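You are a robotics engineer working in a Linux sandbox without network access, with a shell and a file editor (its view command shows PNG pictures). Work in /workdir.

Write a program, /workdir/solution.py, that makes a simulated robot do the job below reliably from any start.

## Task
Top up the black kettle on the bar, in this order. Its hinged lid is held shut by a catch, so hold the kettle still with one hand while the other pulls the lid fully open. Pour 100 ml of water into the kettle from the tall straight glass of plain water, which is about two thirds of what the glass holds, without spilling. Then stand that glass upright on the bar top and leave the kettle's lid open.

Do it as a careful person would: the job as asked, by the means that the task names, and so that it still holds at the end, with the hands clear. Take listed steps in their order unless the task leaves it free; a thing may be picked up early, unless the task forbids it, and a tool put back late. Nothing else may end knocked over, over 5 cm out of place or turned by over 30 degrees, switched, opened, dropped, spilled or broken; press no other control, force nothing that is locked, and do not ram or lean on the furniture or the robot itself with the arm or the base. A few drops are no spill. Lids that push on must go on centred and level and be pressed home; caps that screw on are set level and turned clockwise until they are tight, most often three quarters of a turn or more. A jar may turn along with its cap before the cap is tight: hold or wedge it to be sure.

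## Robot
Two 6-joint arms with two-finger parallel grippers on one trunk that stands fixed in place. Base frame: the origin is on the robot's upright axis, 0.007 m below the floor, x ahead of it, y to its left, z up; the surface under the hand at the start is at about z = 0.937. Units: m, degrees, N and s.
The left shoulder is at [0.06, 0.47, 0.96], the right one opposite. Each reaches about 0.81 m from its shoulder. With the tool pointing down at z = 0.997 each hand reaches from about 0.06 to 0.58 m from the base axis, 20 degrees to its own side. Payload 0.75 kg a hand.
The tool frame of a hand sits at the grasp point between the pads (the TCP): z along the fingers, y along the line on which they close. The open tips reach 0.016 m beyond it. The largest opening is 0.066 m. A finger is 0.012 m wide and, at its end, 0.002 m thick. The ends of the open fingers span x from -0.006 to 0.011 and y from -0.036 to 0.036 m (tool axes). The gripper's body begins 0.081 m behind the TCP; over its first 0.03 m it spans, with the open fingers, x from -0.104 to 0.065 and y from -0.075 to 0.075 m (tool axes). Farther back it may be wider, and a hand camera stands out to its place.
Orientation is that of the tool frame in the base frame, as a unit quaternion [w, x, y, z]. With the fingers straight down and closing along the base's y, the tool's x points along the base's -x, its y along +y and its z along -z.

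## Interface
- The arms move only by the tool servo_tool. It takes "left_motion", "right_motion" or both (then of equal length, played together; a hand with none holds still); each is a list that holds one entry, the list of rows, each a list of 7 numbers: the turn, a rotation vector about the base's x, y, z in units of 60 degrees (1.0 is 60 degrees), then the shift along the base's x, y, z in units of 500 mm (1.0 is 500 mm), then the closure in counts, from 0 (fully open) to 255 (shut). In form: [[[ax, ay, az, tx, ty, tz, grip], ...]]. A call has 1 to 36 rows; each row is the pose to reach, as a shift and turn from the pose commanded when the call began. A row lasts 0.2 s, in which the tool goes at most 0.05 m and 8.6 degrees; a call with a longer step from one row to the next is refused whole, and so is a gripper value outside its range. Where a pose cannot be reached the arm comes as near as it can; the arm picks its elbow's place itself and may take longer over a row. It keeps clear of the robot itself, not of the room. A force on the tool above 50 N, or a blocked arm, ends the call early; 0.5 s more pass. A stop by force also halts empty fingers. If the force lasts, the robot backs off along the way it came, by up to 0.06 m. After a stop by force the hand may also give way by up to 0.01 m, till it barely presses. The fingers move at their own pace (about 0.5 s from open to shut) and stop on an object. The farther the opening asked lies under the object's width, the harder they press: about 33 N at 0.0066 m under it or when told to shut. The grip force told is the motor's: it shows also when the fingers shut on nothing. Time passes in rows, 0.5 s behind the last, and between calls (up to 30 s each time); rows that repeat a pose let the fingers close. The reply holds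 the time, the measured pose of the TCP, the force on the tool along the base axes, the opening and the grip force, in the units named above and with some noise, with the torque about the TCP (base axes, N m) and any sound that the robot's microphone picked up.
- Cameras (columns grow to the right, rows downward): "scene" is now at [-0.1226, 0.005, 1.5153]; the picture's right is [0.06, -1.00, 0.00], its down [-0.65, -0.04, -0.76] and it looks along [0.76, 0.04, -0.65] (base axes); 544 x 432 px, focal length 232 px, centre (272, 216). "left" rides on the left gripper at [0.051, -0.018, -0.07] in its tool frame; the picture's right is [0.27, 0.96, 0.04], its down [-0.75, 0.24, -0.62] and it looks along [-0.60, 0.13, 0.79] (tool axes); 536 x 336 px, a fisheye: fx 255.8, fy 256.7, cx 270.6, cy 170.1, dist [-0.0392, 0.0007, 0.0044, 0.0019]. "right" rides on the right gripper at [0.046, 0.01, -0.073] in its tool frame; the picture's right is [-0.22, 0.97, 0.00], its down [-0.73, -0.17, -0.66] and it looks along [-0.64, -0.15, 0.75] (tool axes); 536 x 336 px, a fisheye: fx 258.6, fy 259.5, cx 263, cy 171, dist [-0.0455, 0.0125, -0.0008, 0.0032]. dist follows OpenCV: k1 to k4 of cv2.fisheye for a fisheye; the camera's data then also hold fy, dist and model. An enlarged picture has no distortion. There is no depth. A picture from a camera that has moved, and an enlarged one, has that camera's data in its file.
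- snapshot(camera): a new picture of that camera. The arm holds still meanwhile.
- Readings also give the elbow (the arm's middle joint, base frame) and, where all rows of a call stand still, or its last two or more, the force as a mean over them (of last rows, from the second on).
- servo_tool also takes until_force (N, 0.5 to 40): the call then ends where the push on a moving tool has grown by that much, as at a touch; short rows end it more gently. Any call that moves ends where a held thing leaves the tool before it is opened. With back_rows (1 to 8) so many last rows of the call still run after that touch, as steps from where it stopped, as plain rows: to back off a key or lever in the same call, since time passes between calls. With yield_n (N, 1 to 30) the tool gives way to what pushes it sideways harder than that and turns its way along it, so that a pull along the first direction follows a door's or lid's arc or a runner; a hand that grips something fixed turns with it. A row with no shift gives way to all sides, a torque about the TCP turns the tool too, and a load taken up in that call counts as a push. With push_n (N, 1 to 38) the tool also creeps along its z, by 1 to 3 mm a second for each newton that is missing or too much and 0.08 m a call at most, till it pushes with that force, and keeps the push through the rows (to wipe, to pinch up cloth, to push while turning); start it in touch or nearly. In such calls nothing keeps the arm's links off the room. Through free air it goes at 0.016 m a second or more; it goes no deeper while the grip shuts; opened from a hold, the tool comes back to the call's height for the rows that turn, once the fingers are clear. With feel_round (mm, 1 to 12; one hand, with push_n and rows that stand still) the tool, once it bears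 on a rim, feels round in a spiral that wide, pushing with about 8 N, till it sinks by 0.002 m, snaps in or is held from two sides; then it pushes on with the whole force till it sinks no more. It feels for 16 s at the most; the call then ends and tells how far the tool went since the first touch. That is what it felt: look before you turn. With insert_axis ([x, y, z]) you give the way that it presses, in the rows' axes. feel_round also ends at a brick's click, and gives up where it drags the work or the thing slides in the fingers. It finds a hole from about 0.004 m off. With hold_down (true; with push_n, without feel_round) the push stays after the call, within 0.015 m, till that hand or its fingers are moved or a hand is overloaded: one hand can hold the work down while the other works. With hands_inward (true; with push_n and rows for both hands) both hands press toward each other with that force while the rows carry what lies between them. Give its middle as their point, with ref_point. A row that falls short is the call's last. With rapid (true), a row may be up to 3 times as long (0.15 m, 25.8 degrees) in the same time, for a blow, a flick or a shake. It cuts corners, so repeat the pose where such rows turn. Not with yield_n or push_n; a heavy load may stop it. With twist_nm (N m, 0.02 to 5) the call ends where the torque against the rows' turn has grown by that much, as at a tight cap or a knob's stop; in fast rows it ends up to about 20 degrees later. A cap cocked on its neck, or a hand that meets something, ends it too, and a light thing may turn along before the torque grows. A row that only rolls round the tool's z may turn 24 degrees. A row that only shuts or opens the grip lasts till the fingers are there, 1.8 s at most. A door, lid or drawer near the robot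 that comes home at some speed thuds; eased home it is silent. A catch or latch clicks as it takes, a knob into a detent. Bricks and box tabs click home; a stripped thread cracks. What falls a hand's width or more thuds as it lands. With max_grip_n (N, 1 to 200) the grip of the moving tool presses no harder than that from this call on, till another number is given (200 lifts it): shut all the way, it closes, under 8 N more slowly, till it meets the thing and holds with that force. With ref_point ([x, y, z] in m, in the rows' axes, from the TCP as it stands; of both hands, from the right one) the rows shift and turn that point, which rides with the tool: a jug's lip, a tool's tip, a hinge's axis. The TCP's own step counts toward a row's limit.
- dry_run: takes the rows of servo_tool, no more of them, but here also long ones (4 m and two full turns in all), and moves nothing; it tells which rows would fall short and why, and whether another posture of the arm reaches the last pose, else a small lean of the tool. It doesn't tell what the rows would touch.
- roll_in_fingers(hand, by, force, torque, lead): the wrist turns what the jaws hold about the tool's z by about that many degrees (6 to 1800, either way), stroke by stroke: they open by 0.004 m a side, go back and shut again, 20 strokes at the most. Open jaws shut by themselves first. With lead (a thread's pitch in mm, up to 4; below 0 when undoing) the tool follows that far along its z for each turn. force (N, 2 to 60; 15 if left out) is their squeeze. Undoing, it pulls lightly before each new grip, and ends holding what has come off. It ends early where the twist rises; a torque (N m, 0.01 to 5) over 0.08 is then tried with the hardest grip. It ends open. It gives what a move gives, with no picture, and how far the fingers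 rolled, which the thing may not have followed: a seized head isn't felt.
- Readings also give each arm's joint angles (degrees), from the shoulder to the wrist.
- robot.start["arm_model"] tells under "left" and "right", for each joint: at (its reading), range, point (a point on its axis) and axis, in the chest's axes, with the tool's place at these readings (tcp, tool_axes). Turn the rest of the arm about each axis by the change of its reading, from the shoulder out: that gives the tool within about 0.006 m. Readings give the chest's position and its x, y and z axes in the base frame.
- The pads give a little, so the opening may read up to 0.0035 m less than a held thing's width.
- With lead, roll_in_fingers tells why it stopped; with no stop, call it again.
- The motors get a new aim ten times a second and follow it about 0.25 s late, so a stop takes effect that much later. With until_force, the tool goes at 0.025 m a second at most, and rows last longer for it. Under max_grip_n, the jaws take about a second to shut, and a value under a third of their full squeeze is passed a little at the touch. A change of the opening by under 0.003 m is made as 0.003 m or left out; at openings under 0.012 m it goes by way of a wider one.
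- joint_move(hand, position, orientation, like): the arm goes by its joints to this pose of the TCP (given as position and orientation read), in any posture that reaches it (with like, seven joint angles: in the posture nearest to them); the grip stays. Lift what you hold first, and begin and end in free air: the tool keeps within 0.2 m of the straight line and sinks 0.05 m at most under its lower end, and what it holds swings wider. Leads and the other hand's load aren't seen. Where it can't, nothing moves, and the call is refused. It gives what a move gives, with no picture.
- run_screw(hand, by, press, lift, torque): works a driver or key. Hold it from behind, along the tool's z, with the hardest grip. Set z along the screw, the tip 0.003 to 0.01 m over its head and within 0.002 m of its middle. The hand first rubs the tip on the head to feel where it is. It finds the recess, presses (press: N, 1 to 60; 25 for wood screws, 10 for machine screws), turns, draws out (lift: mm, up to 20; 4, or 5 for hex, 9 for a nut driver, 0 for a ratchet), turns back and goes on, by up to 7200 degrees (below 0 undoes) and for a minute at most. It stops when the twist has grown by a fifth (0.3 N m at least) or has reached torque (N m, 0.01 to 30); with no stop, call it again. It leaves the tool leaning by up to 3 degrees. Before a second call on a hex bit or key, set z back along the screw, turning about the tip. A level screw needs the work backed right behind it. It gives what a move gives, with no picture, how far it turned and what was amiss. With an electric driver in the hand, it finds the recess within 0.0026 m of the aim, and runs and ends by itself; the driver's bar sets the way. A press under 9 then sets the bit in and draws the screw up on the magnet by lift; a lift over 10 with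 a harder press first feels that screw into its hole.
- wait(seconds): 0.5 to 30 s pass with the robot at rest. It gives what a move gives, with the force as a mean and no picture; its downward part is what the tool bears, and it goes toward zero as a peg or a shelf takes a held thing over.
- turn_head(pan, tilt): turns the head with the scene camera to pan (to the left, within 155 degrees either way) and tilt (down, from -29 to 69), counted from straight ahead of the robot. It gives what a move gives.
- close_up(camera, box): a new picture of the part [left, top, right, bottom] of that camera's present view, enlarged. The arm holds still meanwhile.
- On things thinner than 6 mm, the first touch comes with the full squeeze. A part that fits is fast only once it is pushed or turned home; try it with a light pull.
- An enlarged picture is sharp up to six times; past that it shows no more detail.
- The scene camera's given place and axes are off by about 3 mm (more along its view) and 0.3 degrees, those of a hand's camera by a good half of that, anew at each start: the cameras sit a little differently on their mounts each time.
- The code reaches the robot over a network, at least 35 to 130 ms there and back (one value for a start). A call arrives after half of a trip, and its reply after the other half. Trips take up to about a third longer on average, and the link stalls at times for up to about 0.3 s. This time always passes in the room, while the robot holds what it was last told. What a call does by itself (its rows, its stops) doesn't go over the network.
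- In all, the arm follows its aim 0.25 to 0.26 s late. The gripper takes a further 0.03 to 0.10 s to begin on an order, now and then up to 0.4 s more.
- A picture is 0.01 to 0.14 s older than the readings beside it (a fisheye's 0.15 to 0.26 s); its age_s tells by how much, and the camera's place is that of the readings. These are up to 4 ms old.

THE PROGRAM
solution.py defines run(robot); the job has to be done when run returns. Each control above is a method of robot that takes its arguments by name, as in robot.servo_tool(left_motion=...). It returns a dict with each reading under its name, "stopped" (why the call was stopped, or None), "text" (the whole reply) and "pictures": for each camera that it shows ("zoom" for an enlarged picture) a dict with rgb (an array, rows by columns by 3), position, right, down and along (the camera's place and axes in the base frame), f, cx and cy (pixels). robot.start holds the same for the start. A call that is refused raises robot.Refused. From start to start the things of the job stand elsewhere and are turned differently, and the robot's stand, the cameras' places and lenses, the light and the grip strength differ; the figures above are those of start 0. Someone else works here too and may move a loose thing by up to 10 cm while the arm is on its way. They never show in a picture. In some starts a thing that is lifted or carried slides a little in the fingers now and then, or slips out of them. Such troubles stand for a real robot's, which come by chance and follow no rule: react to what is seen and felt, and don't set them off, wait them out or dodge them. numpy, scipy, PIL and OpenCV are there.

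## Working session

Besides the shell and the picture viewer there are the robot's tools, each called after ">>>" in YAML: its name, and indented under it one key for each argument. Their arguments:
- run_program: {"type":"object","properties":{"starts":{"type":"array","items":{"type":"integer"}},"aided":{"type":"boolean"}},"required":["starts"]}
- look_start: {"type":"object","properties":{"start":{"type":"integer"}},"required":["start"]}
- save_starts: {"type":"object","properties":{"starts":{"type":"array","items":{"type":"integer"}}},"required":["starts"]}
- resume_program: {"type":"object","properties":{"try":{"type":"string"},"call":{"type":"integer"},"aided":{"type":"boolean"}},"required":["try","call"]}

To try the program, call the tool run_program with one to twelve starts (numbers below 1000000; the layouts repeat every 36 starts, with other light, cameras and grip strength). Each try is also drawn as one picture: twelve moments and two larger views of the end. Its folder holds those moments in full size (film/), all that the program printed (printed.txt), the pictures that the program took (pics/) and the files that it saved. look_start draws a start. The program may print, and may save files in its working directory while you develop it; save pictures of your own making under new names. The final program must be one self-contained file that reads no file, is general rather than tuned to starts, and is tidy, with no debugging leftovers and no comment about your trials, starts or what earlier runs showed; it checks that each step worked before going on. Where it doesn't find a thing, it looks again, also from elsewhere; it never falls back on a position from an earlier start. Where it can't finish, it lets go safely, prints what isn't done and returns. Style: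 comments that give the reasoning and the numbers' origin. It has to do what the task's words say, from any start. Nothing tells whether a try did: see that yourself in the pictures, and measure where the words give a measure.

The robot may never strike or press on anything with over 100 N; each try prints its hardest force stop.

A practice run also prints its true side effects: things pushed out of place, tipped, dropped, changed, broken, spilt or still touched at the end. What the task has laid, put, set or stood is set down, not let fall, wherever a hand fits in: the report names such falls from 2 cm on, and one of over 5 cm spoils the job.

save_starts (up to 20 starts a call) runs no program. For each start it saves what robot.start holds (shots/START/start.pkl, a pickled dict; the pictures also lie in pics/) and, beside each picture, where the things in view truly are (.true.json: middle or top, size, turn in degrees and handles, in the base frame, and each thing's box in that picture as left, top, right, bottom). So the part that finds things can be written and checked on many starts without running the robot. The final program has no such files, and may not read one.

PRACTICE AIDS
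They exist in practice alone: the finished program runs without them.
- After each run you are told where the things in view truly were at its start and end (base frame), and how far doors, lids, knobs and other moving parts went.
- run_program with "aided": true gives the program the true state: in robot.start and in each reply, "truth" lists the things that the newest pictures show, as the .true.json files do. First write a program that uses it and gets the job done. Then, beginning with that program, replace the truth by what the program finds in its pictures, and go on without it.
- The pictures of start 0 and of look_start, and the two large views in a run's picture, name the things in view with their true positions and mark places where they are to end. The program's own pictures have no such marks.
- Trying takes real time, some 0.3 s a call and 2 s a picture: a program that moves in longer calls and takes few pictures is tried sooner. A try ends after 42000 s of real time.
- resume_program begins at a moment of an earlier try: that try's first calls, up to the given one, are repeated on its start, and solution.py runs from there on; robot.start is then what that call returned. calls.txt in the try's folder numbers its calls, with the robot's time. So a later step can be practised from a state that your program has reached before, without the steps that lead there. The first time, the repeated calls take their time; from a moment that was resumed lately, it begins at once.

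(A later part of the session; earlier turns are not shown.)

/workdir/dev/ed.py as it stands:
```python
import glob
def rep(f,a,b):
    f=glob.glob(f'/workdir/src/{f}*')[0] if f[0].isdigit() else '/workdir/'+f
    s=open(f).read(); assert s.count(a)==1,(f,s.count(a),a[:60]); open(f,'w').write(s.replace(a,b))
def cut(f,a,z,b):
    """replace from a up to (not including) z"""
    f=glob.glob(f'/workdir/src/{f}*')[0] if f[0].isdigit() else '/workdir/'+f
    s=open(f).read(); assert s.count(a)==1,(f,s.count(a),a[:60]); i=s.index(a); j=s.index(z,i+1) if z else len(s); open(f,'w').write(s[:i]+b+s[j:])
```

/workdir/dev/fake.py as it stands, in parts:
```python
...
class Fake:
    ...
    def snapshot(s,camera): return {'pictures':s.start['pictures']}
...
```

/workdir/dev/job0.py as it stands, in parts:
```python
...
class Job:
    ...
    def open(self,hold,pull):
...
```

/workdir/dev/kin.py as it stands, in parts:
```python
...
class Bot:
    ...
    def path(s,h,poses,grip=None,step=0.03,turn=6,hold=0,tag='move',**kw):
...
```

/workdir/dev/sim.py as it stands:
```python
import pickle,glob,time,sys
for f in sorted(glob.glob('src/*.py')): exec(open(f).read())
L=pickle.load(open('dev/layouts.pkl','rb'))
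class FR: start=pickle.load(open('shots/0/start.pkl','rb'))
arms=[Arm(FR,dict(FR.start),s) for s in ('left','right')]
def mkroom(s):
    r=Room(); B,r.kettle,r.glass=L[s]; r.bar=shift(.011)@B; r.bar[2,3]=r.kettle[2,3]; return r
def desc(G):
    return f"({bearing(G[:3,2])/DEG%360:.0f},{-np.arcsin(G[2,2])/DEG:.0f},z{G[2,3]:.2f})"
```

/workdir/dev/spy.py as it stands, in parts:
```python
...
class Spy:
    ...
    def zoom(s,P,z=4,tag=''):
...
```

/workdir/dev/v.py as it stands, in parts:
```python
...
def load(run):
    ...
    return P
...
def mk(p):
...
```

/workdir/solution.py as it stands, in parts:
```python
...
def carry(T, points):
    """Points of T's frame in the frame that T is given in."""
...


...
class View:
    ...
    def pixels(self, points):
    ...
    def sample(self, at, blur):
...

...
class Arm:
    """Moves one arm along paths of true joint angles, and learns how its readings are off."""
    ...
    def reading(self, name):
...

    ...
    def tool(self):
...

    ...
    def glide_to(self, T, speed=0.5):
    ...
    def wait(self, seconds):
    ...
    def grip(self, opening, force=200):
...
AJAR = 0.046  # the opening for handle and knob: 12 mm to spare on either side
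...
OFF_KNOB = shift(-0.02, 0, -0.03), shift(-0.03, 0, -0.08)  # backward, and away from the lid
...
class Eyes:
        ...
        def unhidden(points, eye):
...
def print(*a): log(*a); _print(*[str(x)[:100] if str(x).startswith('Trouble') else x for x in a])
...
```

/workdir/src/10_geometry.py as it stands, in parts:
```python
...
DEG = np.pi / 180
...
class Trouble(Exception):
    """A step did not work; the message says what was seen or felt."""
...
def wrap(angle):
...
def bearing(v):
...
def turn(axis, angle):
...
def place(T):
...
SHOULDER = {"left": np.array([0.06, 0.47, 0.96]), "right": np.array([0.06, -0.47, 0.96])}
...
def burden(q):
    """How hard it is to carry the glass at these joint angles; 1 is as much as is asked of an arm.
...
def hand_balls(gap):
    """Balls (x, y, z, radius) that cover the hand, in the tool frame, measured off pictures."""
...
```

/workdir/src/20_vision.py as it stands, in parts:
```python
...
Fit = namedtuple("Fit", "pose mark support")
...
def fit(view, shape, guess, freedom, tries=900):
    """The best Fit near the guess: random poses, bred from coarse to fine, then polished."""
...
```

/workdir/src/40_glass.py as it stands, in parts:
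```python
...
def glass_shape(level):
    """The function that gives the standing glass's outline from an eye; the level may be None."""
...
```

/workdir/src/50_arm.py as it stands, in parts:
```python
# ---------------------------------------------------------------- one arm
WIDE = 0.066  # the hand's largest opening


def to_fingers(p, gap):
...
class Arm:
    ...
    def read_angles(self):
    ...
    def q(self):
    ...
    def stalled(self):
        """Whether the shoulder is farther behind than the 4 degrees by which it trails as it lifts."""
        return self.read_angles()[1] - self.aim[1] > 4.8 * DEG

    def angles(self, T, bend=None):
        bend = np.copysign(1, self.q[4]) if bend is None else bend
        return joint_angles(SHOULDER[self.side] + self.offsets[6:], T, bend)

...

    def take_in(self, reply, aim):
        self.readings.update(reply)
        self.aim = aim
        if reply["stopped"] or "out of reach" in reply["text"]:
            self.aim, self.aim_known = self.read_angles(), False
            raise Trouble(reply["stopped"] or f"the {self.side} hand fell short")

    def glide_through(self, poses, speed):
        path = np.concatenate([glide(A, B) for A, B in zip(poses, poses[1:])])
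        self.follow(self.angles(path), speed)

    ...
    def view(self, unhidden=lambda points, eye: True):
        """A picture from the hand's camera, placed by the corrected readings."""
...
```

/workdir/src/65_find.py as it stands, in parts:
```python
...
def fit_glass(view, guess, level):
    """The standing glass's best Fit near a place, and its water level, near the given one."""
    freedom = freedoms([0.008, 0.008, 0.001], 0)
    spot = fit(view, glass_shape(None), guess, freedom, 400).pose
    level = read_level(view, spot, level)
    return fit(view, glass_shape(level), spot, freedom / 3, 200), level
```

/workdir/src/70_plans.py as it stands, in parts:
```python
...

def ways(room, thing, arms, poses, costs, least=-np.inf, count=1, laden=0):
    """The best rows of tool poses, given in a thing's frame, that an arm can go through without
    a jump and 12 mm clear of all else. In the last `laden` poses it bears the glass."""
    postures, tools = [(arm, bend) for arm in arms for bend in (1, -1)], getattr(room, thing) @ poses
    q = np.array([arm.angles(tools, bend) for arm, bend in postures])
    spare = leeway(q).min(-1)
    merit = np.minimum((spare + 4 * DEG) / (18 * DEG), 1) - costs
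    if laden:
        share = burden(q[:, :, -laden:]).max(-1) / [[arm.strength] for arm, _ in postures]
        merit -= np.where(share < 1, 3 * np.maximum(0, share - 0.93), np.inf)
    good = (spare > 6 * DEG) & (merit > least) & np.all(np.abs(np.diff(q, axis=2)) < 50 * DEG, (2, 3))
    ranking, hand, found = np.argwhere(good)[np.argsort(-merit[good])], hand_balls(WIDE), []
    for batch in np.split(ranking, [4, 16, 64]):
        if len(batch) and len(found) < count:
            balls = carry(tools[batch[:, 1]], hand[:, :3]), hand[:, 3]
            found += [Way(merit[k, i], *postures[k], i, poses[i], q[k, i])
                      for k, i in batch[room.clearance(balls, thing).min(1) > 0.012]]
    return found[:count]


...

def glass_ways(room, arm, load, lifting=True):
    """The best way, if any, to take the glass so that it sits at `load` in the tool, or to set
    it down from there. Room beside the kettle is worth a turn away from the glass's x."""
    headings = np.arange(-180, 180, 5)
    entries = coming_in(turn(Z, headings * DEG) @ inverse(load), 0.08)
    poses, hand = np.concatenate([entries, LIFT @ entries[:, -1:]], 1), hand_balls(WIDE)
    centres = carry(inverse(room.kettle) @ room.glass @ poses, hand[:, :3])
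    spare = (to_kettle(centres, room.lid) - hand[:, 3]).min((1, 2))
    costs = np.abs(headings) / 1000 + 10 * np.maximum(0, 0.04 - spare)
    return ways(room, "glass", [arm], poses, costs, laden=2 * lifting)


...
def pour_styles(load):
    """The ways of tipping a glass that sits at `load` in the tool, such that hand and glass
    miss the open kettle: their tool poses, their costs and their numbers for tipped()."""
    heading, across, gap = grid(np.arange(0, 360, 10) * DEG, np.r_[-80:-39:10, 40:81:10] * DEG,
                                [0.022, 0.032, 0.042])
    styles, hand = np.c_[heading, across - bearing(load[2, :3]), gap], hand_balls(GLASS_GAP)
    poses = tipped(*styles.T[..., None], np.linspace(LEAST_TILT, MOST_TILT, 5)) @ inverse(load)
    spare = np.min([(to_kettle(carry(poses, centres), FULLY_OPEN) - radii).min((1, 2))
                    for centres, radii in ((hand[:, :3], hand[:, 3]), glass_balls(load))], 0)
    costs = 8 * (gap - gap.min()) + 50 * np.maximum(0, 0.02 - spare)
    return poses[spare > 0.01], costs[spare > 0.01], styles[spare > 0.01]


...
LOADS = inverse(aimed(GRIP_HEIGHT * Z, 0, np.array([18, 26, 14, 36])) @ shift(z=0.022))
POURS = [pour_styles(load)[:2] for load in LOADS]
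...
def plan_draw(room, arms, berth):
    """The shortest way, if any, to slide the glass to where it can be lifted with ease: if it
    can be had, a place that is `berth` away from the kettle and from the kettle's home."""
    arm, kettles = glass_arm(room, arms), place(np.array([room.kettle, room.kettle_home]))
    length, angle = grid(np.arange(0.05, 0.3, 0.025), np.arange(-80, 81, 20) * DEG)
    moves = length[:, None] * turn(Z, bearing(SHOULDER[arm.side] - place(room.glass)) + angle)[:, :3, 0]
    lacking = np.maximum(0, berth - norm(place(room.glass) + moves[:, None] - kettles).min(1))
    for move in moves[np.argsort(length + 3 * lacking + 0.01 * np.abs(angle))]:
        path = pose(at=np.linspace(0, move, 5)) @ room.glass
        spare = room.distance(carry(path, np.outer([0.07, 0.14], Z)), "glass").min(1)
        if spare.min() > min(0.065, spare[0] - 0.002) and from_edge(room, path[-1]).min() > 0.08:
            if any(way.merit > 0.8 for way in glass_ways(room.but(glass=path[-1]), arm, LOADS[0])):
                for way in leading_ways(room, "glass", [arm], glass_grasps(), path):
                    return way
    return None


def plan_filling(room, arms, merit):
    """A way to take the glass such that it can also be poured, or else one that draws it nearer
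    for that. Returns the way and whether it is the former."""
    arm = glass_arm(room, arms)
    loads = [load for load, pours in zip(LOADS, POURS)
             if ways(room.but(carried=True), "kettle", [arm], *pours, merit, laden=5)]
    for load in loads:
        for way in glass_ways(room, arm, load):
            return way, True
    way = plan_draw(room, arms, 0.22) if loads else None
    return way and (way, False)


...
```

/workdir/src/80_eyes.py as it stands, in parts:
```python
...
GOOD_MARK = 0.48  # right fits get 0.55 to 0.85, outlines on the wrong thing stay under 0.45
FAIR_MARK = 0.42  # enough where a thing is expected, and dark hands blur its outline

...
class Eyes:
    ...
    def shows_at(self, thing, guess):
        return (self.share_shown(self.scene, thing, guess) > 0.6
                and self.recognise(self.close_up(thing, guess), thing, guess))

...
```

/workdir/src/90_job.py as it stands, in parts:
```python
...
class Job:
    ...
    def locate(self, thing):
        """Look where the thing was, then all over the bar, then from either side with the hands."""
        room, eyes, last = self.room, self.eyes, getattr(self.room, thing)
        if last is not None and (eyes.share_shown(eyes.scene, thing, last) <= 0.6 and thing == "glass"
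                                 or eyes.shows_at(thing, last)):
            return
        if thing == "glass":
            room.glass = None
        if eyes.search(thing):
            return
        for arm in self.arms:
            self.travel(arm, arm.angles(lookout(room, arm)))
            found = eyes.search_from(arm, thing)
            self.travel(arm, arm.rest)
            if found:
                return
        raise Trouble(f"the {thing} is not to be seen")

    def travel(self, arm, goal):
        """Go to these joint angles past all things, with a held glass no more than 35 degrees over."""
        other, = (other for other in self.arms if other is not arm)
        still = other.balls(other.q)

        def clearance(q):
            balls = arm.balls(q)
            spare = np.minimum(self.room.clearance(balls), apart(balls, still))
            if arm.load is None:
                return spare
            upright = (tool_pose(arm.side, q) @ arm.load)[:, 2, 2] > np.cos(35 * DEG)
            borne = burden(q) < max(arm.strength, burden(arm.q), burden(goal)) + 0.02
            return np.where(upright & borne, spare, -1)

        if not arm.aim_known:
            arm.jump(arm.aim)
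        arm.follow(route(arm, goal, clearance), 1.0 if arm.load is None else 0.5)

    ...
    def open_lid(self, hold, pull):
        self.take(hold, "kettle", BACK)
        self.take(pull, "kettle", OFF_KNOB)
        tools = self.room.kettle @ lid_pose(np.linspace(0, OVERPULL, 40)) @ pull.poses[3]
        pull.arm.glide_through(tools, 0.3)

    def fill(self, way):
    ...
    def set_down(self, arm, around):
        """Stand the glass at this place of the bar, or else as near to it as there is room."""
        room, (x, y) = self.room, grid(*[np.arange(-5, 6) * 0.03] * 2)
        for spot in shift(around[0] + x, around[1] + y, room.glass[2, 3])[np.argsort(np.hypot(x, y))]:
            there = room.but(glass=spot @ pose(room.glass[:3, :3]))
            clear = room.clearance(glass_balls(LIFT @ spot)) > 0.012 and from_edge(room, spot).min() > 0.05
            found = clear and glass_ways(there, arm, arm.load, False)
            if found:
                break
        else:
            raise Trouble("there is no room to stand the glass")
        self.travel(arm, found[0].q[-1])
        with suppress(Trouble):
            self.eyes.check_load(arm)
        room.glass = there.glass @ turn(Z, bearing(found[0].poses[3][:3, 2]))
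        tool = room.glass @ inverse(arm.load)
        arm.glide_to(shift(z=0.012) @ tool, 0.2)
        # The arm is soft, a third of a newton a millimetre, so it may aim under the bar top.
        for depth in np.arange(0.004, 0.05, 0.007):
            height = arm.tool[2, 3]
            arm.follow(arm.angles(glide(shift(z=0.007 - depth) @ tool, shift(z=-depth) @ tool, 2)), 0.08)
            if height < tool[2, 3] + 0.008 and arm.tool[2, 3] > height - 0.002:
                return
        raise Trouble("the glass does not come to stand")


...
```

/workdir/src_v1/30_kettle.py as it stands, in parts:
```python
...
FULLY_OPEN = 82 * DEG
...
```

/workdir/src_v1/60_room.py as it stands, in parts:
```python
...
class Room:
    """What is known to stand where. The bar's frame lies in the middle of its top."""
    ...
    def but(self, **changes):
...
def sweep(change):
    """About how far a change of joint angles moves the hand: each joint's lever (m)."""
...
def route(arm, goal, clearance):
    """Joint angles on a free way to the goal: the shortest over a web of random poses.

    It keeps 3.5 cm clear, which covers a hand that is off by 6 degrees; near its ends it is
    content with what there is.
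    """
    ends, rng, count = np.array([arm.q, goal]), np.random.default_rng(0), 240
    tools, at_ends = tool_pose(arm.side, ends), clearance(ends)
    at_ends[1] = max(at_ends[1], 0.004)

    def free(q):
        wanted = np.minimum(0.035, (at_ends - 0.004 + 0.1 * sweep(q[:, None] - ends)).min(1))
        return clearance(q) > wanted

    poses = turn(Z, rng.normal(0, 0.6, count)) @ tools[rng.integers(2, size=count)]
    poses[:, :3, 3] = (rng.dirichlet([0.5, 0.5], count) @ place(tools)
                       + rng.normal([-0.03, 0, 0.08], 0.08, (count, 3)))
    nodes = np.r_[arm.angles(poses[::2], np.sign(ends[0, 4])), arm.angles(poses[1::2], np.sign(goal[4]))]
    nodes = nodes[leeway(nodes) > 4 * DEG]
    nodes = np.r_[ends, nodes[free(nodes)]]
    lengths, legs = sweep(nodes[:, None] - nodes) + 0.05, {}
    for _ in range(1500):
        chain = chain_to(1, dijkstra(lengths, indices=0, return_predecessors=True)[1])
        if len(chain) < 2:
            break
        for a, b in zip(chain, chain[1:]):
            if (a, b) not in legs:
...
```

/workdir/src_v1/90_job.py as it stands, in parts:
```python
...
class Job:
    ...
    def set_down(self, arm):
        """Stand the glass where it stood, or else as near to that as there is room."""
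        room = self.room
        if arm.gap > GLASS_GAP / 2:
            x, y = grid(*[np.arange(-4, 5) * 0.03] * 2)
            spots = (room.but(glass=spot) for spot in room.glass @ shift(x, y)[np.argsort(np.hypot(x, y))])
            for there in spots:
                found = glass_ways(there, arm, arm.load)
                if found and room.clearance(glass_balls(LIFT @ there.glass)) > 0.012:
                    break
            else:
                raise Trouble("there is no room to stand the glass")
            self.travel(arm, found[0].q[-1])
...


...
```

>>> run_program:
  starts: [24,35,23]
  aided: true

```text
start 24: the program ran to its end; ended at 279 s after 58 calls; force stops 0; side effects: none; picture: runs/023_start24/film.png
truly, at the start (base frame, m): kettle middle [0.436, -0.07, 1.033], turned 174.0 degrees; kettle lid middle [0.464, -0.073, 1.134], turned to -0.0 degrees (shut 0.0, open 82.0); tall glass middle [0.59, -0.056, 1.01], turned 146.0 degrees; right bar cupboard drawer middle [0.531, -0.4, 0.782], slid to 0.0 (shut 0.0, open 0.455)
truly, at the end (base frame, m): kettle middle [0.436, -0.072, 1.033], turned 175.0 degrees; kettle lid middle [0.414, -0.07, 1.191], turned to 82.0 degrees (shut 0.0, open 82.0); tall glass middle [0.59, -0.056, 1.01], turned 146.0 degrees
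truly, parts that move: kettle lid turns from 0 (shut) to 82 (open) degrees: -0 at the start, -0 to 82 on the way, 82 at the end; right bar cupboard drawer slides from 0 (shut) to 455 (open) mm: 0 at the start, 0 to 0 on the way, 0 at the end; kettle switch turns from 0 (shut) to 14 (open) degrees: -0 at the start, -0 to -0 on the way, 0 at the end; top left bar cupboard drawer slides from 0 (shut) to 455 (open) mm: 0 at the start, 0 to 0 on the way, 0 at the end; gift box lid turns from 0 (shut) to 170 (open) degrees: -0 at the start, -0 to -0 on the way, -0 at the end
Trouble: the hands cannot bring the kettle to where it is needed
Trouble: the hands cannot bring the kettle to where it is needed
Trouble: the hands cannot bring the kettle to where it is needed
Trouble: the hands cannot bring the kettle to where it is needed
Trouble: the hands cannot bring the kettle to where it is needed
Trouble: the hands cannot bring the kettle to where it is needed
Trouble: the hands cannot bring the kettle to where it is needed
Trouble: the hands cannot bring the kettle to where it is needed
Not done: 0 ml are poured, not 100.
O [] scene [53.3]

start 35: the program ran to its end; ended at 672 s after 308 calls; force stops 0; side effects: none; picture: runs/023_start35/film.png
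truly, at the start (base frame, m): kettle middle [0.406, -0.088, 1.02], turned -113.0 degrees; kettle lid middle [0.418, -0.063, 1.12], turned to -0.0 degrees (shut 0.0, open 82.0); tall glass middle [0.664, 0.185, 0.997], turned 128.0 degrees; bar top top [0.618, 0.022, 0.922], turned -90.0 degrees; green bottle cap middle [0.697, -0.492, 1.015], turned -62.0 degrees; green-capped bottle middle [0.697, -0.492, 0.968], turned -62.0 degrees
truly, at the end (base frame, m): kettle middle [0.405, -0.087, 1.02], turned -111.0 degrees; kettle lid middle [0.398, -0.108, 1.178], turned to 81.9 degrees (shut 0.0, open 82.0); tall glass middle [0.59, 0.192, 0.997], turned 159.0 degrees; bar top top [0.618, 0.022, 0.922], turned -90.0 degrees; light switch rocker middle [0.488, -0.738, 1.285], turned to 7.0 degrees (shut -7.0, open 7.0)
truly, parts that move: kettle lid turns from 0 (shut) to 82 (open) degrees: -0 at the start, -0 to 82 on the way, 81.9 at the end; right bar cupboard drawer slides from 0 (shut) to 455 (open) mm: 0 at the start, 0 to 0 on the way, 0 at the end; gift box lid turns from 0 (shut) to 170 (open) degrees: -0 at the start, -0 to -0 on the way, -0 at the end; kettle switch turns from 0 (shut) to 14 (open) degrees: -0 at the start, -0 to -0 on the way, 0 at the end; light switch rocker turns from -7 (shut) to 7 (open) degrees: 7 at the start, 7 to 7 on the way, 7 at the end; top left bar cupboard drawer slides from 0 (shut) to 455 (open) mm: 0 at the start, 0 to 0 on the way, 0 at the end; atomiser button slides from 0 (shut) to 4 (open) mm: -0 at the start, -0 to -0 on the way, -0 at the end; second left bar cupboard drawer slides from 0 (shut) to 455 (open) mm: 0 at the start, 0 to 0 on the way, 0 at the end
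Trouble: the left arm has no free way
Trouble: the left arm has no free way
Trouble: the left arm has no free way
Trouble: the left arm has no free way
Done: about 96 ml poured.
r-30 O Pl Pl Pl Pl Gl Pl r33 [69.8 50.0 34.4] scene [72.8 33.5]

start 23: the program ran to its end; ended at 642 s after 269 calls; force stops 0; side effects: none; picture: runs/023_start23/film.png
truly, at the start (base frame, m): kettle middle [0.444, -0.064, 1.029], turned -163.0 degrees; kettle lid middle [0.471, -0.056, 1.13], turned to -0.0 degrees (shut 0.0, open 82.0); tall glass middle [0.695, 0.133, 1.006], turned 50.0 degrees
truly, at the end (base frame, m): kettle middle [0.44, -0.053, 1.029], turned -158.0 degrees; kettle lid middle [0.42, -0.062, 1.187], turned to 81.9 degrees (shut 0.0, open 82.0); tall glass middle [0.619, 0.161, 1.006], turned 48.0 degrees; bar top top [0.694, -0.125, 0.931], turned -93.0 degrees
truly, parts that move: kettle lid turns from 0 (shut) to 82 (open) degrees: -0 at the start, -0 to 82 on the way, 81.9 at the end; kettle switch turns from 0 (shut) to 14 (open) degrees: -0 at the start, -0 to -0 on the way, 0 at the end; right bar cupboard drawer slides from 0 (shut) to 455 (open) mm: 0 at the start, 0 to 0 on the way, 0 at the end; top left bar cupboard drawer slides from 0 (shut) to 455 (open) mm: 0 at the start, 0 to 0 on the way, 0 at the end; gift box lid turns from 0 (shut) to 170 (open) degrees: -0 at the start, -0 to -0 on the way, -0 at the end; atomiser button slides from 0 (shut) to 4 (open) mm: -0 at the start, -0 to -0 on the way, -0 at the end; second left bar cupboard drawer slides from 0 (shut) to 455 (open) mm: 0 at the start, 0 to 0 on the way, 0 at the end
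Trouble: the left hand fell short
Done: about 101 ml poured.
O O O r58 Gl Pl r-54 [71.0 53.0 33.5] scene [72.8 36.5]
```

```bash
cd /workdir && grep -v '^  #' runs/023_start24/log.txt | cut -c1-120 | head -32; echo; grep -v '^  #' runs/023_start23/log.txt | cut -c1-120 | head -42; echo; grep -A16 -m1 FILL runs/023_start35/log.txt | cut -c1-120 | tail -9
```

```text
P0 guess kettle [0.64, 0.33, 0.37, 0.32, 0.26, 0.26, 0.26, 0.31] 67 
P1 rec kettle [0.64] 228 True [5 -0 -1 1] lid 0/-0.0 tilt 0
P2 guess glass [0.38, 0.65, 0.0, 0.35, 0.42, 0.28, 0.35, 0.43] 30 
P3 rec glass [0.37] 37 False 
P4 guess glass [0.39, 0.65, 0.0, 0.37, 0.33, 0.35, 0.28, 0.26] 25 
P5 rec glass [0.61] 61 True [173 -42 -4] level 53.3
OPEN left (180,12,z0.09) 1.0 (260,22,z0.23) 0.89
P6 check [0.62] 215 [5 -0 -1 0] lid 0/-0.0 tilt 0
P7 aim kettle [0.75, 0.75] 146 True left [-1.2 -0.0 -0.1 3.0 -0.9 -1.3] [-2.0 -1.9 0.5] 
P8 aim kettle [0.76, 0.76] 173 True left [-1.1 -0.0 -0.1 3.0 -0.7 -1.3] [-1.5 -2.1 0.2] 
P9 check [0.66] 183 [5 -0 -1 1] lid 0/-0.0 tilt 0
P10 aim kettle [0.76, 0.75] 116 True right [-0.4 -0.2 -0.1 1.7 -3.7 -2.1] [-3.1 -4.5 2.0] 
P11 aim kettle [0.74, 0.74] 130 True right [-0.3 -0.2 -0.0 1.7 -3.4 -2.1] [-5.0 -4.4 0.3] 
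TRUTH pulled K [0.434, -0.073, 1.034] 174.0 1 lid 82.0 G [0.59, -0.056, 1.01] 0
P12 rec kettle [0.62] 227 True [5 -0 -1 0] lid 82/82.0 tilt 0
Trouble: the hands cannot bring the kettle to where it is needed
P13 rec kettle [0.63] 241 True [5 -0 -1 -0] lid 82/82.0 tilt 0
Trouble: the hands cannot bring the kettle to where it is needed
P14 rec kettle [0.64] 240 True [5 -0 -1 -0] lid 82/82.0 tilt 0
Trouble: the hands cannot bring the kettle to where it is needed
P15 rec kettle [0.63] 239 True [5 -0 -1 -0] lid 82/82.0 tilt 0
Trouble: the hands cannot bring the kettle to where it is needed
P16 rec kettle [0.64] 244 True [5 -0 -0 -1] lid 82/82.0 tilt 0
Trouble: the hands cannot bring the kettle to where it is needed
P17 rec kettle [0.63] 235 True [5 -0 -0 -0] lid 82/82.0 tilt 0
Trouble: the hands cannot bring the kettle to where it is needed
P18 rec kettle [0.62] 234 True [5 -0 -0 -0] lid 82/82.0 tilt 0
Trouble: the hands cannot bring the kettle to where it is needed
P19 rec kettle [0.63] 239 True [5 -0 -0 -0] lid 82/82.0 tilt 0
Trouble: the hands cannot bring the kettle to where it is needed
P20 rec kettle [0.65] 244 True [5 -0 -0 -1] lid 82/82.0 tilt 0
Not done: 0 ml are poured, not 100.

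P0 guess kettle [0.37, 0.37, 0.55, 0.43, 0.28, 0.29, 0.26, 0.31] 51 
P1 rec kettle [0.67] 230 True [1 1 3 -0] lid 0/-0.0 tilt 0
P2 guess glass [0.72, 0.65, 0.39, 0.42, 0.41, 0.0, 0.25, 0.26] 61 
P3 rec glass [0.74] 130 True [0 -0 5] level 72.8
OPEN right (190,12,z0.09) 1.0 (120,22,z0.23) 0.92
P4 check [0.65] 216 [1 1 3 -0] lid 0/-0.0 tilt 0
P5 aim kettle [0.75, 0.75] 133 True right [0.7 -0.1 -0.1 -2.0 0.1 1.1] [-2.3 -0.3 1.7] 
P6 aim kettle [0.78, 0.79] 180 True right [0.8 -0.1 -0.1 -1.8 -0.0 1.0] [-1.8 0.9 3.3] 
P7 check [0.64] 194 [1 1 3 -0] lid 0/-0.0 tilt 0
P8 aim kettle [0.7, 0.71] 105 True left [0.1 -0.2 -0.2 0.7 -1.0 0.2] [-0.3 0.9 3.8] 
P9 aim kettle [0.59, 0.6] 66 True left [0.1 -0.3 -0.2 0.3 -0.6 0.1] [0.1 1.4 6.5] 
TRUTH pulled K [0.441, -0.059, 1.03] -161.0 1 lid 82.0 G [0.695, 0.133, 1.006] 0
Trouble: the left hand fell short
P10 rec kettle [0.64] 208 True [1 -0 3 -0] lid 0/2.9 tilt 0
P11 rec glass [0.74] 128 True [-2 -1 6] level 73.7
OPEN right (190,12,z0.09) 1.0 (120,22,z0.23) 0.92
P12 check [0.62] 197 [1 -0 3 -0] lid 0/2.9 tilt 0
P13 aim kettle [0.71, 0.74] 138 True right [0.5 -0.1 -0.1 -1.9 -0.2 0.8] [-2.6 1.6 3.1] 
P14 aim kettle [0.78, 0.79] 179 True right [0.6 -0.1 -0.1 -1.8 -0.2 0.9] [-2.8 1.6 3.5] 
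P15 check [0.59] 168 [1 -0 3 -0] lid 0/2.9 tilt 0
P16 aim kettle [0.7, 0.71] 104 True left [0.4 -0.2 0.0 -0.3 -1.4 0.8] [-2.4 2.6 5.8] 
P17 aim kettle [0.53, 0.52] 65 True left [0.3 -0.1 0.0 -0.3 -1.5 0.5] [-3.1 3.1 3.4] 
TRUTH pulled K [0.441, -0.057, 1.03] -161.0 1 lid 82.0 G [0.695, 0.133, 1.006] 0
P18 rec kettle [0.62] 192 True [1 1 3 -0] lid 0/2.9 tilt 0
P19 rec glass [0.74] 131 True [-3 -1 6] level 72.8
OPEN right (190,12,z0.09) 1.0 (120,22,z0.23) 0.92
P20 check [0.62] 197 [1 1 3 -0] lid 0/2.9 tilt 0
P21 aim kettle [0.71, 0.68] 129 True right [0.6 -0.1 -0.1 -1.7 -0.2 0.9] [-3.4 1.4 3.2] 
P22 aim kettle [0.78, 0.79] 180 True right [0.6 -0.1 -0.1 -1.6 -0.0 0.9] [-2.7 1.6 4.8] 
P23 check [0.61] 178 [1 0 3 -1] lid 0/2.9 tilt 0
P24 aim kettle [0.7, 0.71] 99 True left [0.3 -0.2 -0.1 0.2 -1.6 0.3] [-1.7 3.8 3.8] 
P25 aim kettle [0.54, 0.56] 62 True left [0.2 -0.2 -0.1 -0.0 -1.6 -0.1] [-2.8 4.0 2.8] 
TRUTH pulled K [0.442, -0.055, 1.03] -160.0 1 lid 82.0 G [0.695, 0.133, 1.006] 0
P26 rec kettle [0.65] 228 True [2 1 3 0] lid 82/82.0 tilt 0
P27 rec glass [0.75] 132 True [-4 -1 7] level 72.8
LEAD kettle right (180,12,z0.09) 1.0 [-21 -45 -0 58]
P28 check [0.64] 219 [1 1 3 0] lid 82/82.0 tilt 0
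P29 aim kettle [0.76, 0.76] 154 True right [0.6 -0.1 -0.1 -1.5 -0.0 0.9] [-3.2 1.2 3.8] 
P30 aim kettle [0.71, 0.71] 176 True right [0.6 -0.1 -0.1 -1.4 0.0 0.9] [-3.0 1.3 4.4] 
P31 rec kettle [0.65] 260 True [0 1 3 -0] lid 82/81.9 tilt 0
P32 rec glass [0.76] 139 True [-4 -1 7] level 72.2
SLID err [6 13 0 -6]

  #93 l t209.3 [0.617 0.200 1.004] F [-13 6 2] gap 0.0659 0.1  
  #94 l t210.1 [0.617 0.201 1.003] F [-13 5 2] gap 0.0659 0.0  
  #95 l t212.1 [0.683 0.183 0.982] F [-15 7 3] gap 0.0659 0.0  
  #96 l t213.2 [0.684 0.183 0.982] F [-10 4 2] gap 0.0545 26.7  
  #97 l t216.2 [0.684 0.183 1.009] F [7 -5 -12] gap 0.0545 26.0  
  #98 l t218.4 [0.683 0.181 1.034] F [4 -3 -11] gap 0.0545 25.7  
P20 gauge [0.73, 0.73] 89 slip [-1.3 0.5 3.1] [-0.3 -0.5 -0.0] tilt 0.8/0 [-3 -3 5] burden 0.99
Trouble: the left arm has no free way
  #101 l t222.3 [0.684 0.185 1.029] F [-17 11 -2] gap 0.0545 25.4  
```

```bash
cd /workdir && grep -B4 -A6 'TRUTH pulled' runs/023_start23/log.txt | cut -c1-100 | sed -n 1,24p; python dev/v.py 023_start24 4 5; cat > dev/t11.py <<'E'
def run(robot):
    S=Spy(robot); rd=dict(robot.start); rd.update(robot.wait(seconds=.5))
    robot.start['pictures']=dict(left=robot.snapshot(camera='left')['pictures']['left'],scene=robot.snapshot(camera='scene')['pictures']['scene'])
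    a=Arm(S,rd,'left'); a.closure=255
    def look(t):
        S.zoom([.44,-.06,1.15],5); k=S.truth['kettle']; print(t,k['centre'],k['tilt'],S.truth['kettle lid']['now'],a.reading('position'))
    look('held'); a.grip(AJAR); look('open'); robot.snapshot(camera='left'); a.wait(1); look('1s')
    for T in a.tool@OFF_KNOB: a.glide_to(T,.3); look('back')
E
cat src/*.py dev/spy.py dev/t11.py > solution.py; grep -n close_up runs/023_start23/calls.txt | sed -n 5,14p
```

```text
  #30 l t57.3 [0.485 -0.052 1.146] F [-14 19 -9] gap 0.046 0.0  
  #31 l t58.5 [0.485 -0.053 1.146] F [-10 12 -1] gap 0.0216 33.5  
  #32 l t66.3 [0.452 -0.059 1.195] F [13 -16 2] gap 0.0213 32.8  
  #33 l t72.3 [0.391 -0.078 1.209] F [2 -8 13] gap 0.0212 32.9  
TRUTH pulled K [0.441, -0.059, 1.03] -161.0 1 lid 82.0 G [0.695, 0.133, 1.006] 0
  #35 l t73.8 [0.391 -0.078 1.208] F [-0 2 -0] gap 0.0462 0.0  {'left hand out of reach, approached 
Trouble: the left hand fell short
  #36 r t75.0 [0.377 -0.088 1.024] F [1 2 -9] gap 0.0459 0.0  
  #37 r t77.8 [0.289 -0.133 1.046] F [6 15 -3] gap 0.0459 0.1  
  #38 l t79.0 [0.391 -0.078 1.209] F [-2 2 -0] gap 0.066 0.0  
  #39 l t79.8 [0.391 -0.080 1.205] F [-1 1 3] gap 0.066 0.0  
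--
  #73 l t162.6 [0.483 -0.054 1.158] F [-14 19 -10] gap 0.046 0.1  
  #74 l t163.8 [0.483 -0.055 1.158] F [-7 6 1] gap 0.0209 32.9  
  #75 l t171.7 [0.444 -0.068 1.195] F [13 -21 1] gap 0.0208 33.2  
  #76 l t177.7 [0.391 -0.084 1.201] F [3 -7 9] gap 0.0206 33.0  
TRUTH pulled K [0.441, -0.057, 1.03] -161.0 1 lid 82.0 G [0.695, 0.133, 1.006] 0
  #78 l t179.0 [0.394 -0.083 1.199] F [-0 -3 4] gap 0.0456 0.0  
  #79 l t180.8 [0.360 -0.074 1.192] F [9 -18 -1] gap 0.0456 0.1  
  #80 l t182.6 [0.321 -0.048 1.176] F [8 -16 -2] gap 0.0456 0.0  
  #81 r t184.7 [0.377 -0.086 1.020] F [-2 -2 -1] gap 0.046 0.0  
  #82 r t187.4 [0.290 -0.132 1.042] F [5 14 -2] gap 0.046 0.0  
  #83 l t188.7 [0.320 -0.047 1.176] F [7 -16 -1] gap 0.0656 0.0  
--
9:9 25.0 s close_up
22:22 46.9 s close_up
34:34 72.4 s close_up
45:45 105.5 s close_up
46:46 110.3 s close_up
51:51 126.8 s close_up
65:65 151.8 s close_up
77:77 177.8 s close_up
93:93 220.1 s close_up
94:94 225.3 s close_up
```

View /workdir/pics/a.png

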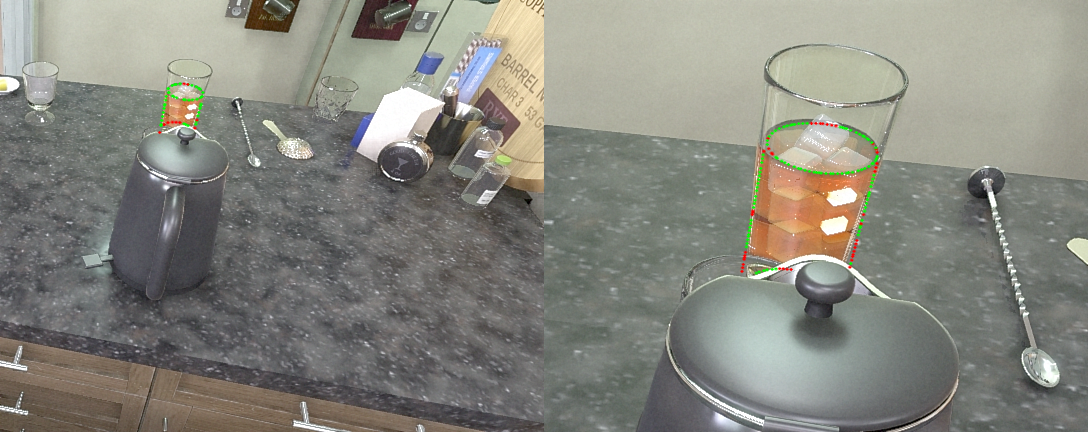

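>>> resume_program:
  try: "023_start23"
  call: 77
  aided: true

```text
start 23: the program ran to its end; ended at 186 s after 13 calls; force stops 0; side effects: kettle is still touched; picture: runs/024_start23/film.png
truly, at the start (base frame, m): kettle middle [0.444, -0.064, 1.029], turned -163.0 degrees; kettle lid middle [0.471, -0.056, 1.13], turned to -0.0 degrees (shut 0.0, open 82.0); tall glass middle [0.695, 0.133, 1.006], turned 50.0 degrees
truly, at the end (base frame, m): kettle middle [0.442, -0.058, 1.029], turned -161.0 degrees; kettle lid middle [0.422, -0.065, 1.187], turned to 82.0 degrees (shut 0.0, open 82.0); tall glass middle [0.695, 0.133, 1.006], turned 50.0 degrees; kettle switch middle [0.388, 0.026, 0.953], turned to 0.0 degrees (shut 0.0, open 14.0); top left bar cupboard drawer middle [0.58, 0.181, 0.778], slid to 0.0 (shut 0.0, open 0.455)
truly, parts that move: kettle lid turns from 0 (shut) to 82 (open) degrees: -0 at the start, -0 to 82 on the way, 82 at the end; kettle switch turns from 0 (shut) to 14 (open) degrees: -0 at the start, -0 to -0 on the way, 0 at the end; right bar cupboard drawer slides from 0 (shut) to 455 (open) mm: 0 at the start, 0 to 0 on the way, 0 at the end; top left bar cupboard drawer slides from 0 (shut) to 455 (open) mm: 0 at the start, 0 to 0 on the way, 0 at the end
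held [0.441, -0.057, 1.03] 1 82.0 [0.3911, -0.0836, 1.201]
open [0.442, -0.058, 1.029] 0 79.6 [0.3934, -0.0826, 1.1984]
1s [0.442, -0.058, 1.029] 0 79.6 [0.3934, -0.0827, 1.1984]
back [0.442, -0.058, 1.029] 0 82.0 [0.3642, -0.0711, 1.1893]
back [0.442, -0.058, 1.029] 0 82.0 [0.3251, -0.0429, 1.1725]
```

```bash
cd /workdir && grep '#35 ' runs/023_start23/log.txt; python - <<'E'
import pickle,numpy as np
np.set_printoptions(precision=1,suppress=True,linewidth=200)
M=pickle.load(open('runs/023_start23/moves.pkl','rb'))
for i,m in enumerate(M[:60]):
    if m[0]=='left' and m[4]==255: print(i,np.degrees(m[1]),np.degrees(m[1]-m[2][-1]))
E
```

```text
  #35 l t73.8 [0.391 -0.078 1.208] F [-0 2 -0] gap 0.0462 0.0  {'left hand out of reach, approached as far as the arm can': "row 1 (row 1: the arm can't take that pose from this posture; short by 0.0 m and 3.0 degrees)"}
14 [-53.7  27.9  56.9  18.8  30.3 -20.8] [-0.2  0.5  0.6 -0.3  0.2  0.3]
15 [-63.7  24.7  82.1 158.3  46.3 -85.7] [-0.6 -0.5 -0.6  0.1 -0.5 -1.4]
35 [ -54.1   27.6   56.3 -158.8  -29.2  156.8] [-0.3  0.4  0.7 -0.5 -0.1  0.3]
36 [-64.1  25.2  81.5 -23.8 -44.3  95.5] [-0.5  0.1 -0.3 -0.8  0.3 -1.9]
```

```bash
cd /workdir && echo 'def run(robot): robot.wait(seconds=2)' > solution.py; grep -A6 '#83 ' runs/023_start23/log.txt | cut -c1-80; cat > dev/g7.py <<'E'
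exec(open('dev/v.py').read().split("if __name__")[0])
for run in sys.argv[1:]:
    o=[]
    for i,p in enumerate(load(run)):
        if p['tag']=='rec glass' and p['fit'][1]>.45 and len(o)<3:
            v,sh,r=mk(p); T=p['fit'][0]; pts=carry(T,np.linspace(.02,.14,25)[:,None]*Z); ok=v.unhidden(pts,v.eye)
            t=v.sample(v.pixels(pts[ok]),3); o.append((i,np.percentile(np.ptp(t,axis=1),[50,75]).round(2).tolist()))
    print(run,o)
E
python dev/g7.py 017_start10 017_start24 023_start23 023_start24 023_start35
```

```text
  #83 l t188.7 [0.320 -0.047 1.176] F [7 -16 -1] gap 0.0656 0.0  
  #84 l t192.9 [0.443 0.078 1.208] F [11 -10 1] gap 0.0656 0.1  
  #85 l t194.1 [0.414 0.074 1.131] F [5 -4 -3] gap 0.0656 0.1  
  #86 l t201.9 [0.224 0.465 1.153] F [1 -2 -9] gap 0.0656 0.0  
  #87 l t202.7 [0.212 0.470 1.156] F [3 0 -4] gap 0.0656 0.0  
  #88 r t204.8 [0.290 -0.133 1.042] F [1 3 0] gap 0.066 0.1  
  #89 r t209.1 [0.287 -0.132 1.249] F [-3 4 -7] gap 0.066 0.1  
017_start10 [(3, [0.13, 0.19]), (8, [0.13, 0.19]), (16, [0.13, 0.18])]
017_start24 [(11, [0.08, 0.11])]
023_start23 [(3, [0.08, 0.09]), (11, [0.08, 0.09]), (19, [0.08, 0.09])]
023_start24 [(5, [0.94, 1.04])]
023_start35 [(3, [0.1, 0.12]), (8, [0.09, 0.12]), (16, [0.09, 0.13])]
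```

>>> resume_program:
  try: "023_start23"
  call: 83

```text
start 23: the program ran to its end; ended at 191 s after 1 calls; force stops 0; side effects: none; picture: runs/025_start23/film.png
truly, at the start (base frame, m): kettle middle [0.444, -0.064, 1.029], turned -163.0 degrees; kettle lid middle [0.471, -0.056, 1.13], turned to -0.0 degrees (shut 0.0, open 82.0); tall glass middle [0.695, 0.133, 1.006], turned 50.0 degrees
truly, at the end (base frame, m): kettle middle [0.442, -0.058, 1.029], turned -161.0 degrees; kettle lid middle [0.422, -0.065, 1.187], turned to 81.9 degrees (shut 0.0, open 82.0); tall glass middle [0.695, 0.133, 1.006], turned 50.0 degrees; bar top top [0.694, -0.125, 0.931], turned -93.0 degrees; kettle switch middle [0.388, 0.026, 0.953], turned to 0.0 degrees (shut 0.0, open 14.0)
truly, parts that move: kettle lid turns from 0 (shut) to 82 (open) degrees: -0 at the start, -0 to 82 on the way, 81.9 at the end; kettle switch turns from 0 (shut) to 14 (open) degrees: 0 at the start, 0 to 0 on the way, 0 at the end; top left bar cupboard drawer slides from 0 (shut) to 455 (open) mm: 0 at the start, 0 to 0 on the way, 0 at the end
```

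```bash
cd /workdir && cat > /tmp/e.py <<'E'
exec(open('dev/ed.py').read())
rep('90','''        pull.arm.glide_through(tools, 0.3)
''','''        self.room.lid = FULLY_OPEN  # so the hands go round it, till the next look tells
        pull.arm.glide_through(tools, 0.3)
''')
cut('50','    def take_in(','    def glide_through','''    def take_in(self, reply, aim):
        """Take in the reply to a move. To fall short by little more than the dead band is no harm."""
        self.readings.update(reply)
        short = "out of reach" in reply["text"]
        self.aim, self.aim_known = aim, self.aim_known and not (short or reply["stopped"])
        if reply["stopped"] or short and np.any(np.abs(self.read_angles() - aim) > MOST_LAG):
            self.aim = self.read_angles()
            raise Trouble(reply["stopped"] or f"the {self.side} hand fell short")

''')
rep('50',"WIDE = 0.066  # the hand's largest opening\n","WIDE = 0.066  # the hand's largest opening\nMOST_LAG = np.array([1.5, 4.8, 3.5, 6, 6, 8]) * DEG  # of each joint behind its aim, if all is well\n")
cut('50','        """Whether the shoulder is farther','    def angles','''        return self.read_angles()[1] - self.aim[1] > MOST_LAG[1]

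''')
rep('65','''    return fit(view, glass_shape(level), spot, freedom / 3, 200), level
''','''    found = fit(view, glass_shape(level), spot, freedom / 3, 200)
    # Through plain water the colours' tones differ by about 0.1, through the drink by 0.9.
    tones = view.sample(view.pixels(carry(found.pose, np.outer(np.linspace(0.02, 0.14, 25), Z))), 3)
    return found if np.percentile(np.ptp(tones, axis=1), 70) < 0.5 else Fit(guess, 0.0, 0.0), level
''')
rep('80','thing, guess) > 0.6\n','thing, guess) > IN_VIEW\n')
rep('80','FAIR_MARK = 0.42','IN_VIEW = 0.72  # the share of a thing that has to show for it to be recognised\nFAIR_MARK = 0.42')
rep('90','last) <= 0.6 and','last) <= IN_VIEW and')
E
python /tmp/e.py; cat > dev/q3.py <<'E'
exec(open('dev/sim.py').read()); np.set_printoptions(precision=0,suppress=True)
P=pickle.load(open('runs/023_start35/pics.pkl','rb')); M=pickle.load(open('runs/023_start35/moves.pkl','rb'))
r=Room(); vars(r).update(P[20]['room']); q=[m[1] for m in M if m[3]][1]; print(q/DEG); a=arms[0]
poses,costs,st=pour_styles(LOADS[0])
for w in ways(r,'kettle',[a],poses,costs,count=10,laden=5): print(round(w.merit,2),st[w.index][:2]/DEG,w.q[0]/DEG,w.q[-1]/DEG,burden(w.q[0]).round(2))
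E
python dev/q3.py
```

```text
[ -29.   33.   76.  107.   14. -114.]
```

```bash
cd /workdir && cat > /tmp/e.py <<'E'
exec(open('dev/ed.py').read())
rep('70','merit -= np.where(share < 1, 3 * np.maximum(0, share - 0.93), np.inf)','merit -= np.interp(share, [0.93, 0.97, 1, 1.025], [0, 0.12, 0.6, 1.5], right=np.inf)')
rep('70','''        for way in glass_ways(room, arm, load):
            return way, True''','''        for way in glass_ways(room, arm, load, merit):
            return way, True''')
rep('70','if any(way.merit > 0.8 for way in glass_ways(room.but(glass=path[-1]), arm, LOADS[0])):','if glass_ways(room.but(glass=path[-1]), arm, LOADS[0], 0.8):')
rep('70','def glass_ways(room, arm, load, lifting=True):','def glass_ways(room, arm, load, least=-np.inf):')
rep('70','poses, costs, laden=2 * lifting)','poses, costs, least, laden=0 if room.carried else 2)')
rep('90','glass_ways(there, arm, arm.load, False)','glass_ways(there, arm, arm.load)')
rep('90','burden(goal)) + 0.02','burden(goal)) + 0.03')
cut('60','    poses = turn(Z, rng.normal','    nodes = nodes[leeway','''    spots = rng.dirichlet([0.5, 0.5], count) @ place(tools) + rng.normal(0.07 * Z, 0.07, (count, 3))
    poses = turn(Z, rng.normal(0, 0.6, count)) @ tools[rng.integers(2, size=count)]
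    poses[:, :3, 3] = spots + rng.uniform(0, 0.25, (count, 1)) * (SHOULDER[arm.side] - spots) * [1, 1, 0]
    nodes = np.r_[arm.angles(poses[::2], np.sign(ends[0, 4])), arm.angles(poses[1::2], np.sign(goal[4]))]
''')
rep('60','default_rng(0), 240','default_rng(0), 300')
E
python /tmp/e.py; python dev/q3.py
```

```text
[ -29.   33.   76.  107.   14. -114.]
```

```bash
cd /workdir && grep 'FILL\|POUR\|LEAD\|SLID\|TIPPED\|LEVEL' runs/023_start35/log.txt; sed -i "s/pour_styles(LOADS\[0\])/pour_styles(inverse(P[20]['tools'][0])@P[20]['fit'][0])/" dev/q3.py; python dev/q3.py
```

```text
LEAD kettle right (180,12,z0.09) 1.0 [-5 -20 -0 -30]
SLID err [9 -5 0 -3]
FILL left (345,14,z0.06) 0.35
FILL left (345,14,z0.06) 0.35
FILL left (345,14,z0.06) 0.35
FILL left (345,14,z0.06) 0.35
LEAD glass left (0,26,z0.04) 1.0 [-75 7 0 0]
SLID err [-3 0 -0 0]
FILL left (0,14,z0.06) 1.0
POUR [350 70] 0.042
LEVEL 69.8 expected 73.4
TIPPED 76.3 lip [-23 4 280]
LEVEL 50.0 expected 49.4
TIPPED 81.4 lip [-17 2 279]
LEVEL 34.4 expected 32.8
LEAD kettle right (180,12,z0.09) 1.0 [-14 24 1 33]
SLID err [-0 -3 0 2]
[ -29.   33.   76.  107.   14. -114.]
0.07 [350.  70.] [-36.  31.  60. -61.  44.  89.] [-50.  22.  62.   3.  27.  88.] 0.97
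```

```bash
cd /workdir && cat > /tmp/e.py <<'E'
exec(open('dev/ed.py').read())
rep('70','np.r_[-80:-39:10, 40:81:10]','np.r_[-110:-39:10, 40:111:10]')
rep('70','''least=-np.inf, count=1, laden=0):''','''least=-np.inf, count=1, laden=0, near=None):''')
rep('70','''In the last `laden` poses it bears the glass."""''','''In the last `laden` poses it bears the glass.
    Among equals the posture wins that is nearest to the arm's present one, or to `near`."""''')
rep('70','''    ranking, hand, found = np.argwhere(good)[np.argsort(-merit[good])], hand_balls(WIDE), []
''','''    rank = 0.12 * sweep(q[:, :, 0] - ([[arm.q] for arm, _ in postures] if near is None else near)) - merit
    ranking, hand, found = np.argwhere(good)[np.argsort(rank[good])], hand_balls(WIDE), []
''')
rep('70','def glass_ways(room, arm, load, least=-np.inf):','def glass_ways(room, arm, load, least=-np.inf, near=None):')
rep('70','laden=0 if room.carried else 2)','laden=0 if room.carried else 2, near=near)')
cut('70','    loads = [load for','    return way and','''    pours = [(load, pour) for load, styles in zip(LOADS, POURS)
             for pour in ways(room.but(carried=True), "kettle", [arm], *styles, merit, laden=5)]
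    for load, pour in pours:
        for way in glass_ways(room, arm, load, merit, pour.q[0]):
            return way, True
    way = plan_draw(room, arms, 0.22) if pours else None
''')
rep('90','no more than 35 degrees over','no more than 42 degrees over'); rep('90','np.cos(35 * DEG)','np.cos(42 * DEG)')
E
python /tmp/e.py; python dev/q3.py; python - <<'E'
exec(open('/workdir/dev/sim.py').read())
for load in LOADS[[0,2]]:
  p,c,st=pour_styles(load); ac=np.round((st[:,1]+bearing(load[2,:3]))/DEG)
  for a in range(40,111,10): print(a,[(g,int(np.sum((ac==a)&(st[:,2]==g))),round(c[(ac==a)&(st[:,2]==g)].min(initial=9),2)) for g in (.022,.032,.042)],np.unique(np.round(wrap(st[ac==a,0])/DEG)).astype(int).tolist())
E
```

```text
[ -29.   33.   76.  107.   14. -114.]
0.07 [350.  70.] [-36.  31.  60. -61.  44.  89.] [-50.  22.  62.   3.  27.  88.] 0.97
40 [(0.022, 7, np.float64(0.32)), (0.032, 7, np.float64(0.08)), (0.042, 8, np.float64(0.16))] [-90, -80, -70, -60, -50, -40, -30, -20]
50 [(0.022, 7, np.float64(0.29)), (0.032, 8, np.float64(0.08)), (0.042, 8, np.float64(0.16))] [-90, -80, -70, -60, -50, -40, -30, -20]
60 [(0.022, 6, np.float64(0.2)), (0.032, 8, np.float64(0.08)), (0.042, 8, np.float64(0.16))] [-90, -80, -70, -60, -50, -40, -30, -20]
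70 [(0.022, 5, np.float64(0.45)), (0.032, 7, np.float64(0.11)), (0.042, 8, np.float64(0.16))] [-90, -80, -70, -60, -50, -40, -30, -20]
80 [(0.022, 0, np.float64(9.0)), (0.032, 4, np.float64(0.37)), (0.042, 8, np.float64(0.16))] [-90, -80, -70, -60, -50, -40, -30, -20]
90 [(0.022, 0, np.float64(9.0)), (0.032, 0, np.float64(9.0)), (0.042, 3, np.float64(0.63))] [-90, -80, -70]
100 [(0.022, 0, np.float64(9.0)), (0.032, 0, np.float64(9.0)), (0.042, 0, np.float64(9.0))] []
110 [(0.022, 0, np.float64(9.0)), (0.032, 0, np.float64(9.0)), (0.042, 0, np.float64(9.0))] []
40 [(0.022, 7, np.float64(0.37)), (0.032, 8, np.float64(0.08)), (0.042, 9, np.float64(0.16))] [-90, -80, -70, -60, -50, -40, -30, -20, -10]
50 [(0.022, 7, np.float64(0.33)), (0.032, 8, np.float64(0.08)), (0.042, 9, np.float64(0.16))] [-90, -80, -70, -60, -50, -40, -30, -20, -10]
60 [(0.022, 6, np.float64(0.2)), (0.032, 8, np.float64(0.08)), (0.042, 9, np.float64(0.16))] [-90, -80, -70, -60, -50, -40, -30, -20, -10]
70 [(0.022, 5, np.float64(0.4)), (0.032, 7, np.float64(0.08)), (0.042, 9, np.float64(0.16))] [-90, -80, -70, -60, -50, -40, -30, -20, -10]
80 [(0.022, 0, np.float64(9.0)), (0.032, 6, np.float64(0.31)), (0.042, 8, np.float64(0.16))] [-90, -80, -70, -60, -50, -40, -30, -20]
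90 [(0.022, 0, np.float64(9.0)), (0.032, 0, np.float64(9.0)), (0.042, 3, np.float64(0.43))] [-90, -80, -70]
100 [(0.022, 0, np.float64(9.0)), (0.032, 0, np.float64(9.0)), (0.042, 0, np.float64(9.0))] []
110 [(0.022, 0, np.float64(9.0)), (0.032, 0, np.float64(9.0)), (0.042, 0, np.float64(9.0))] []
```

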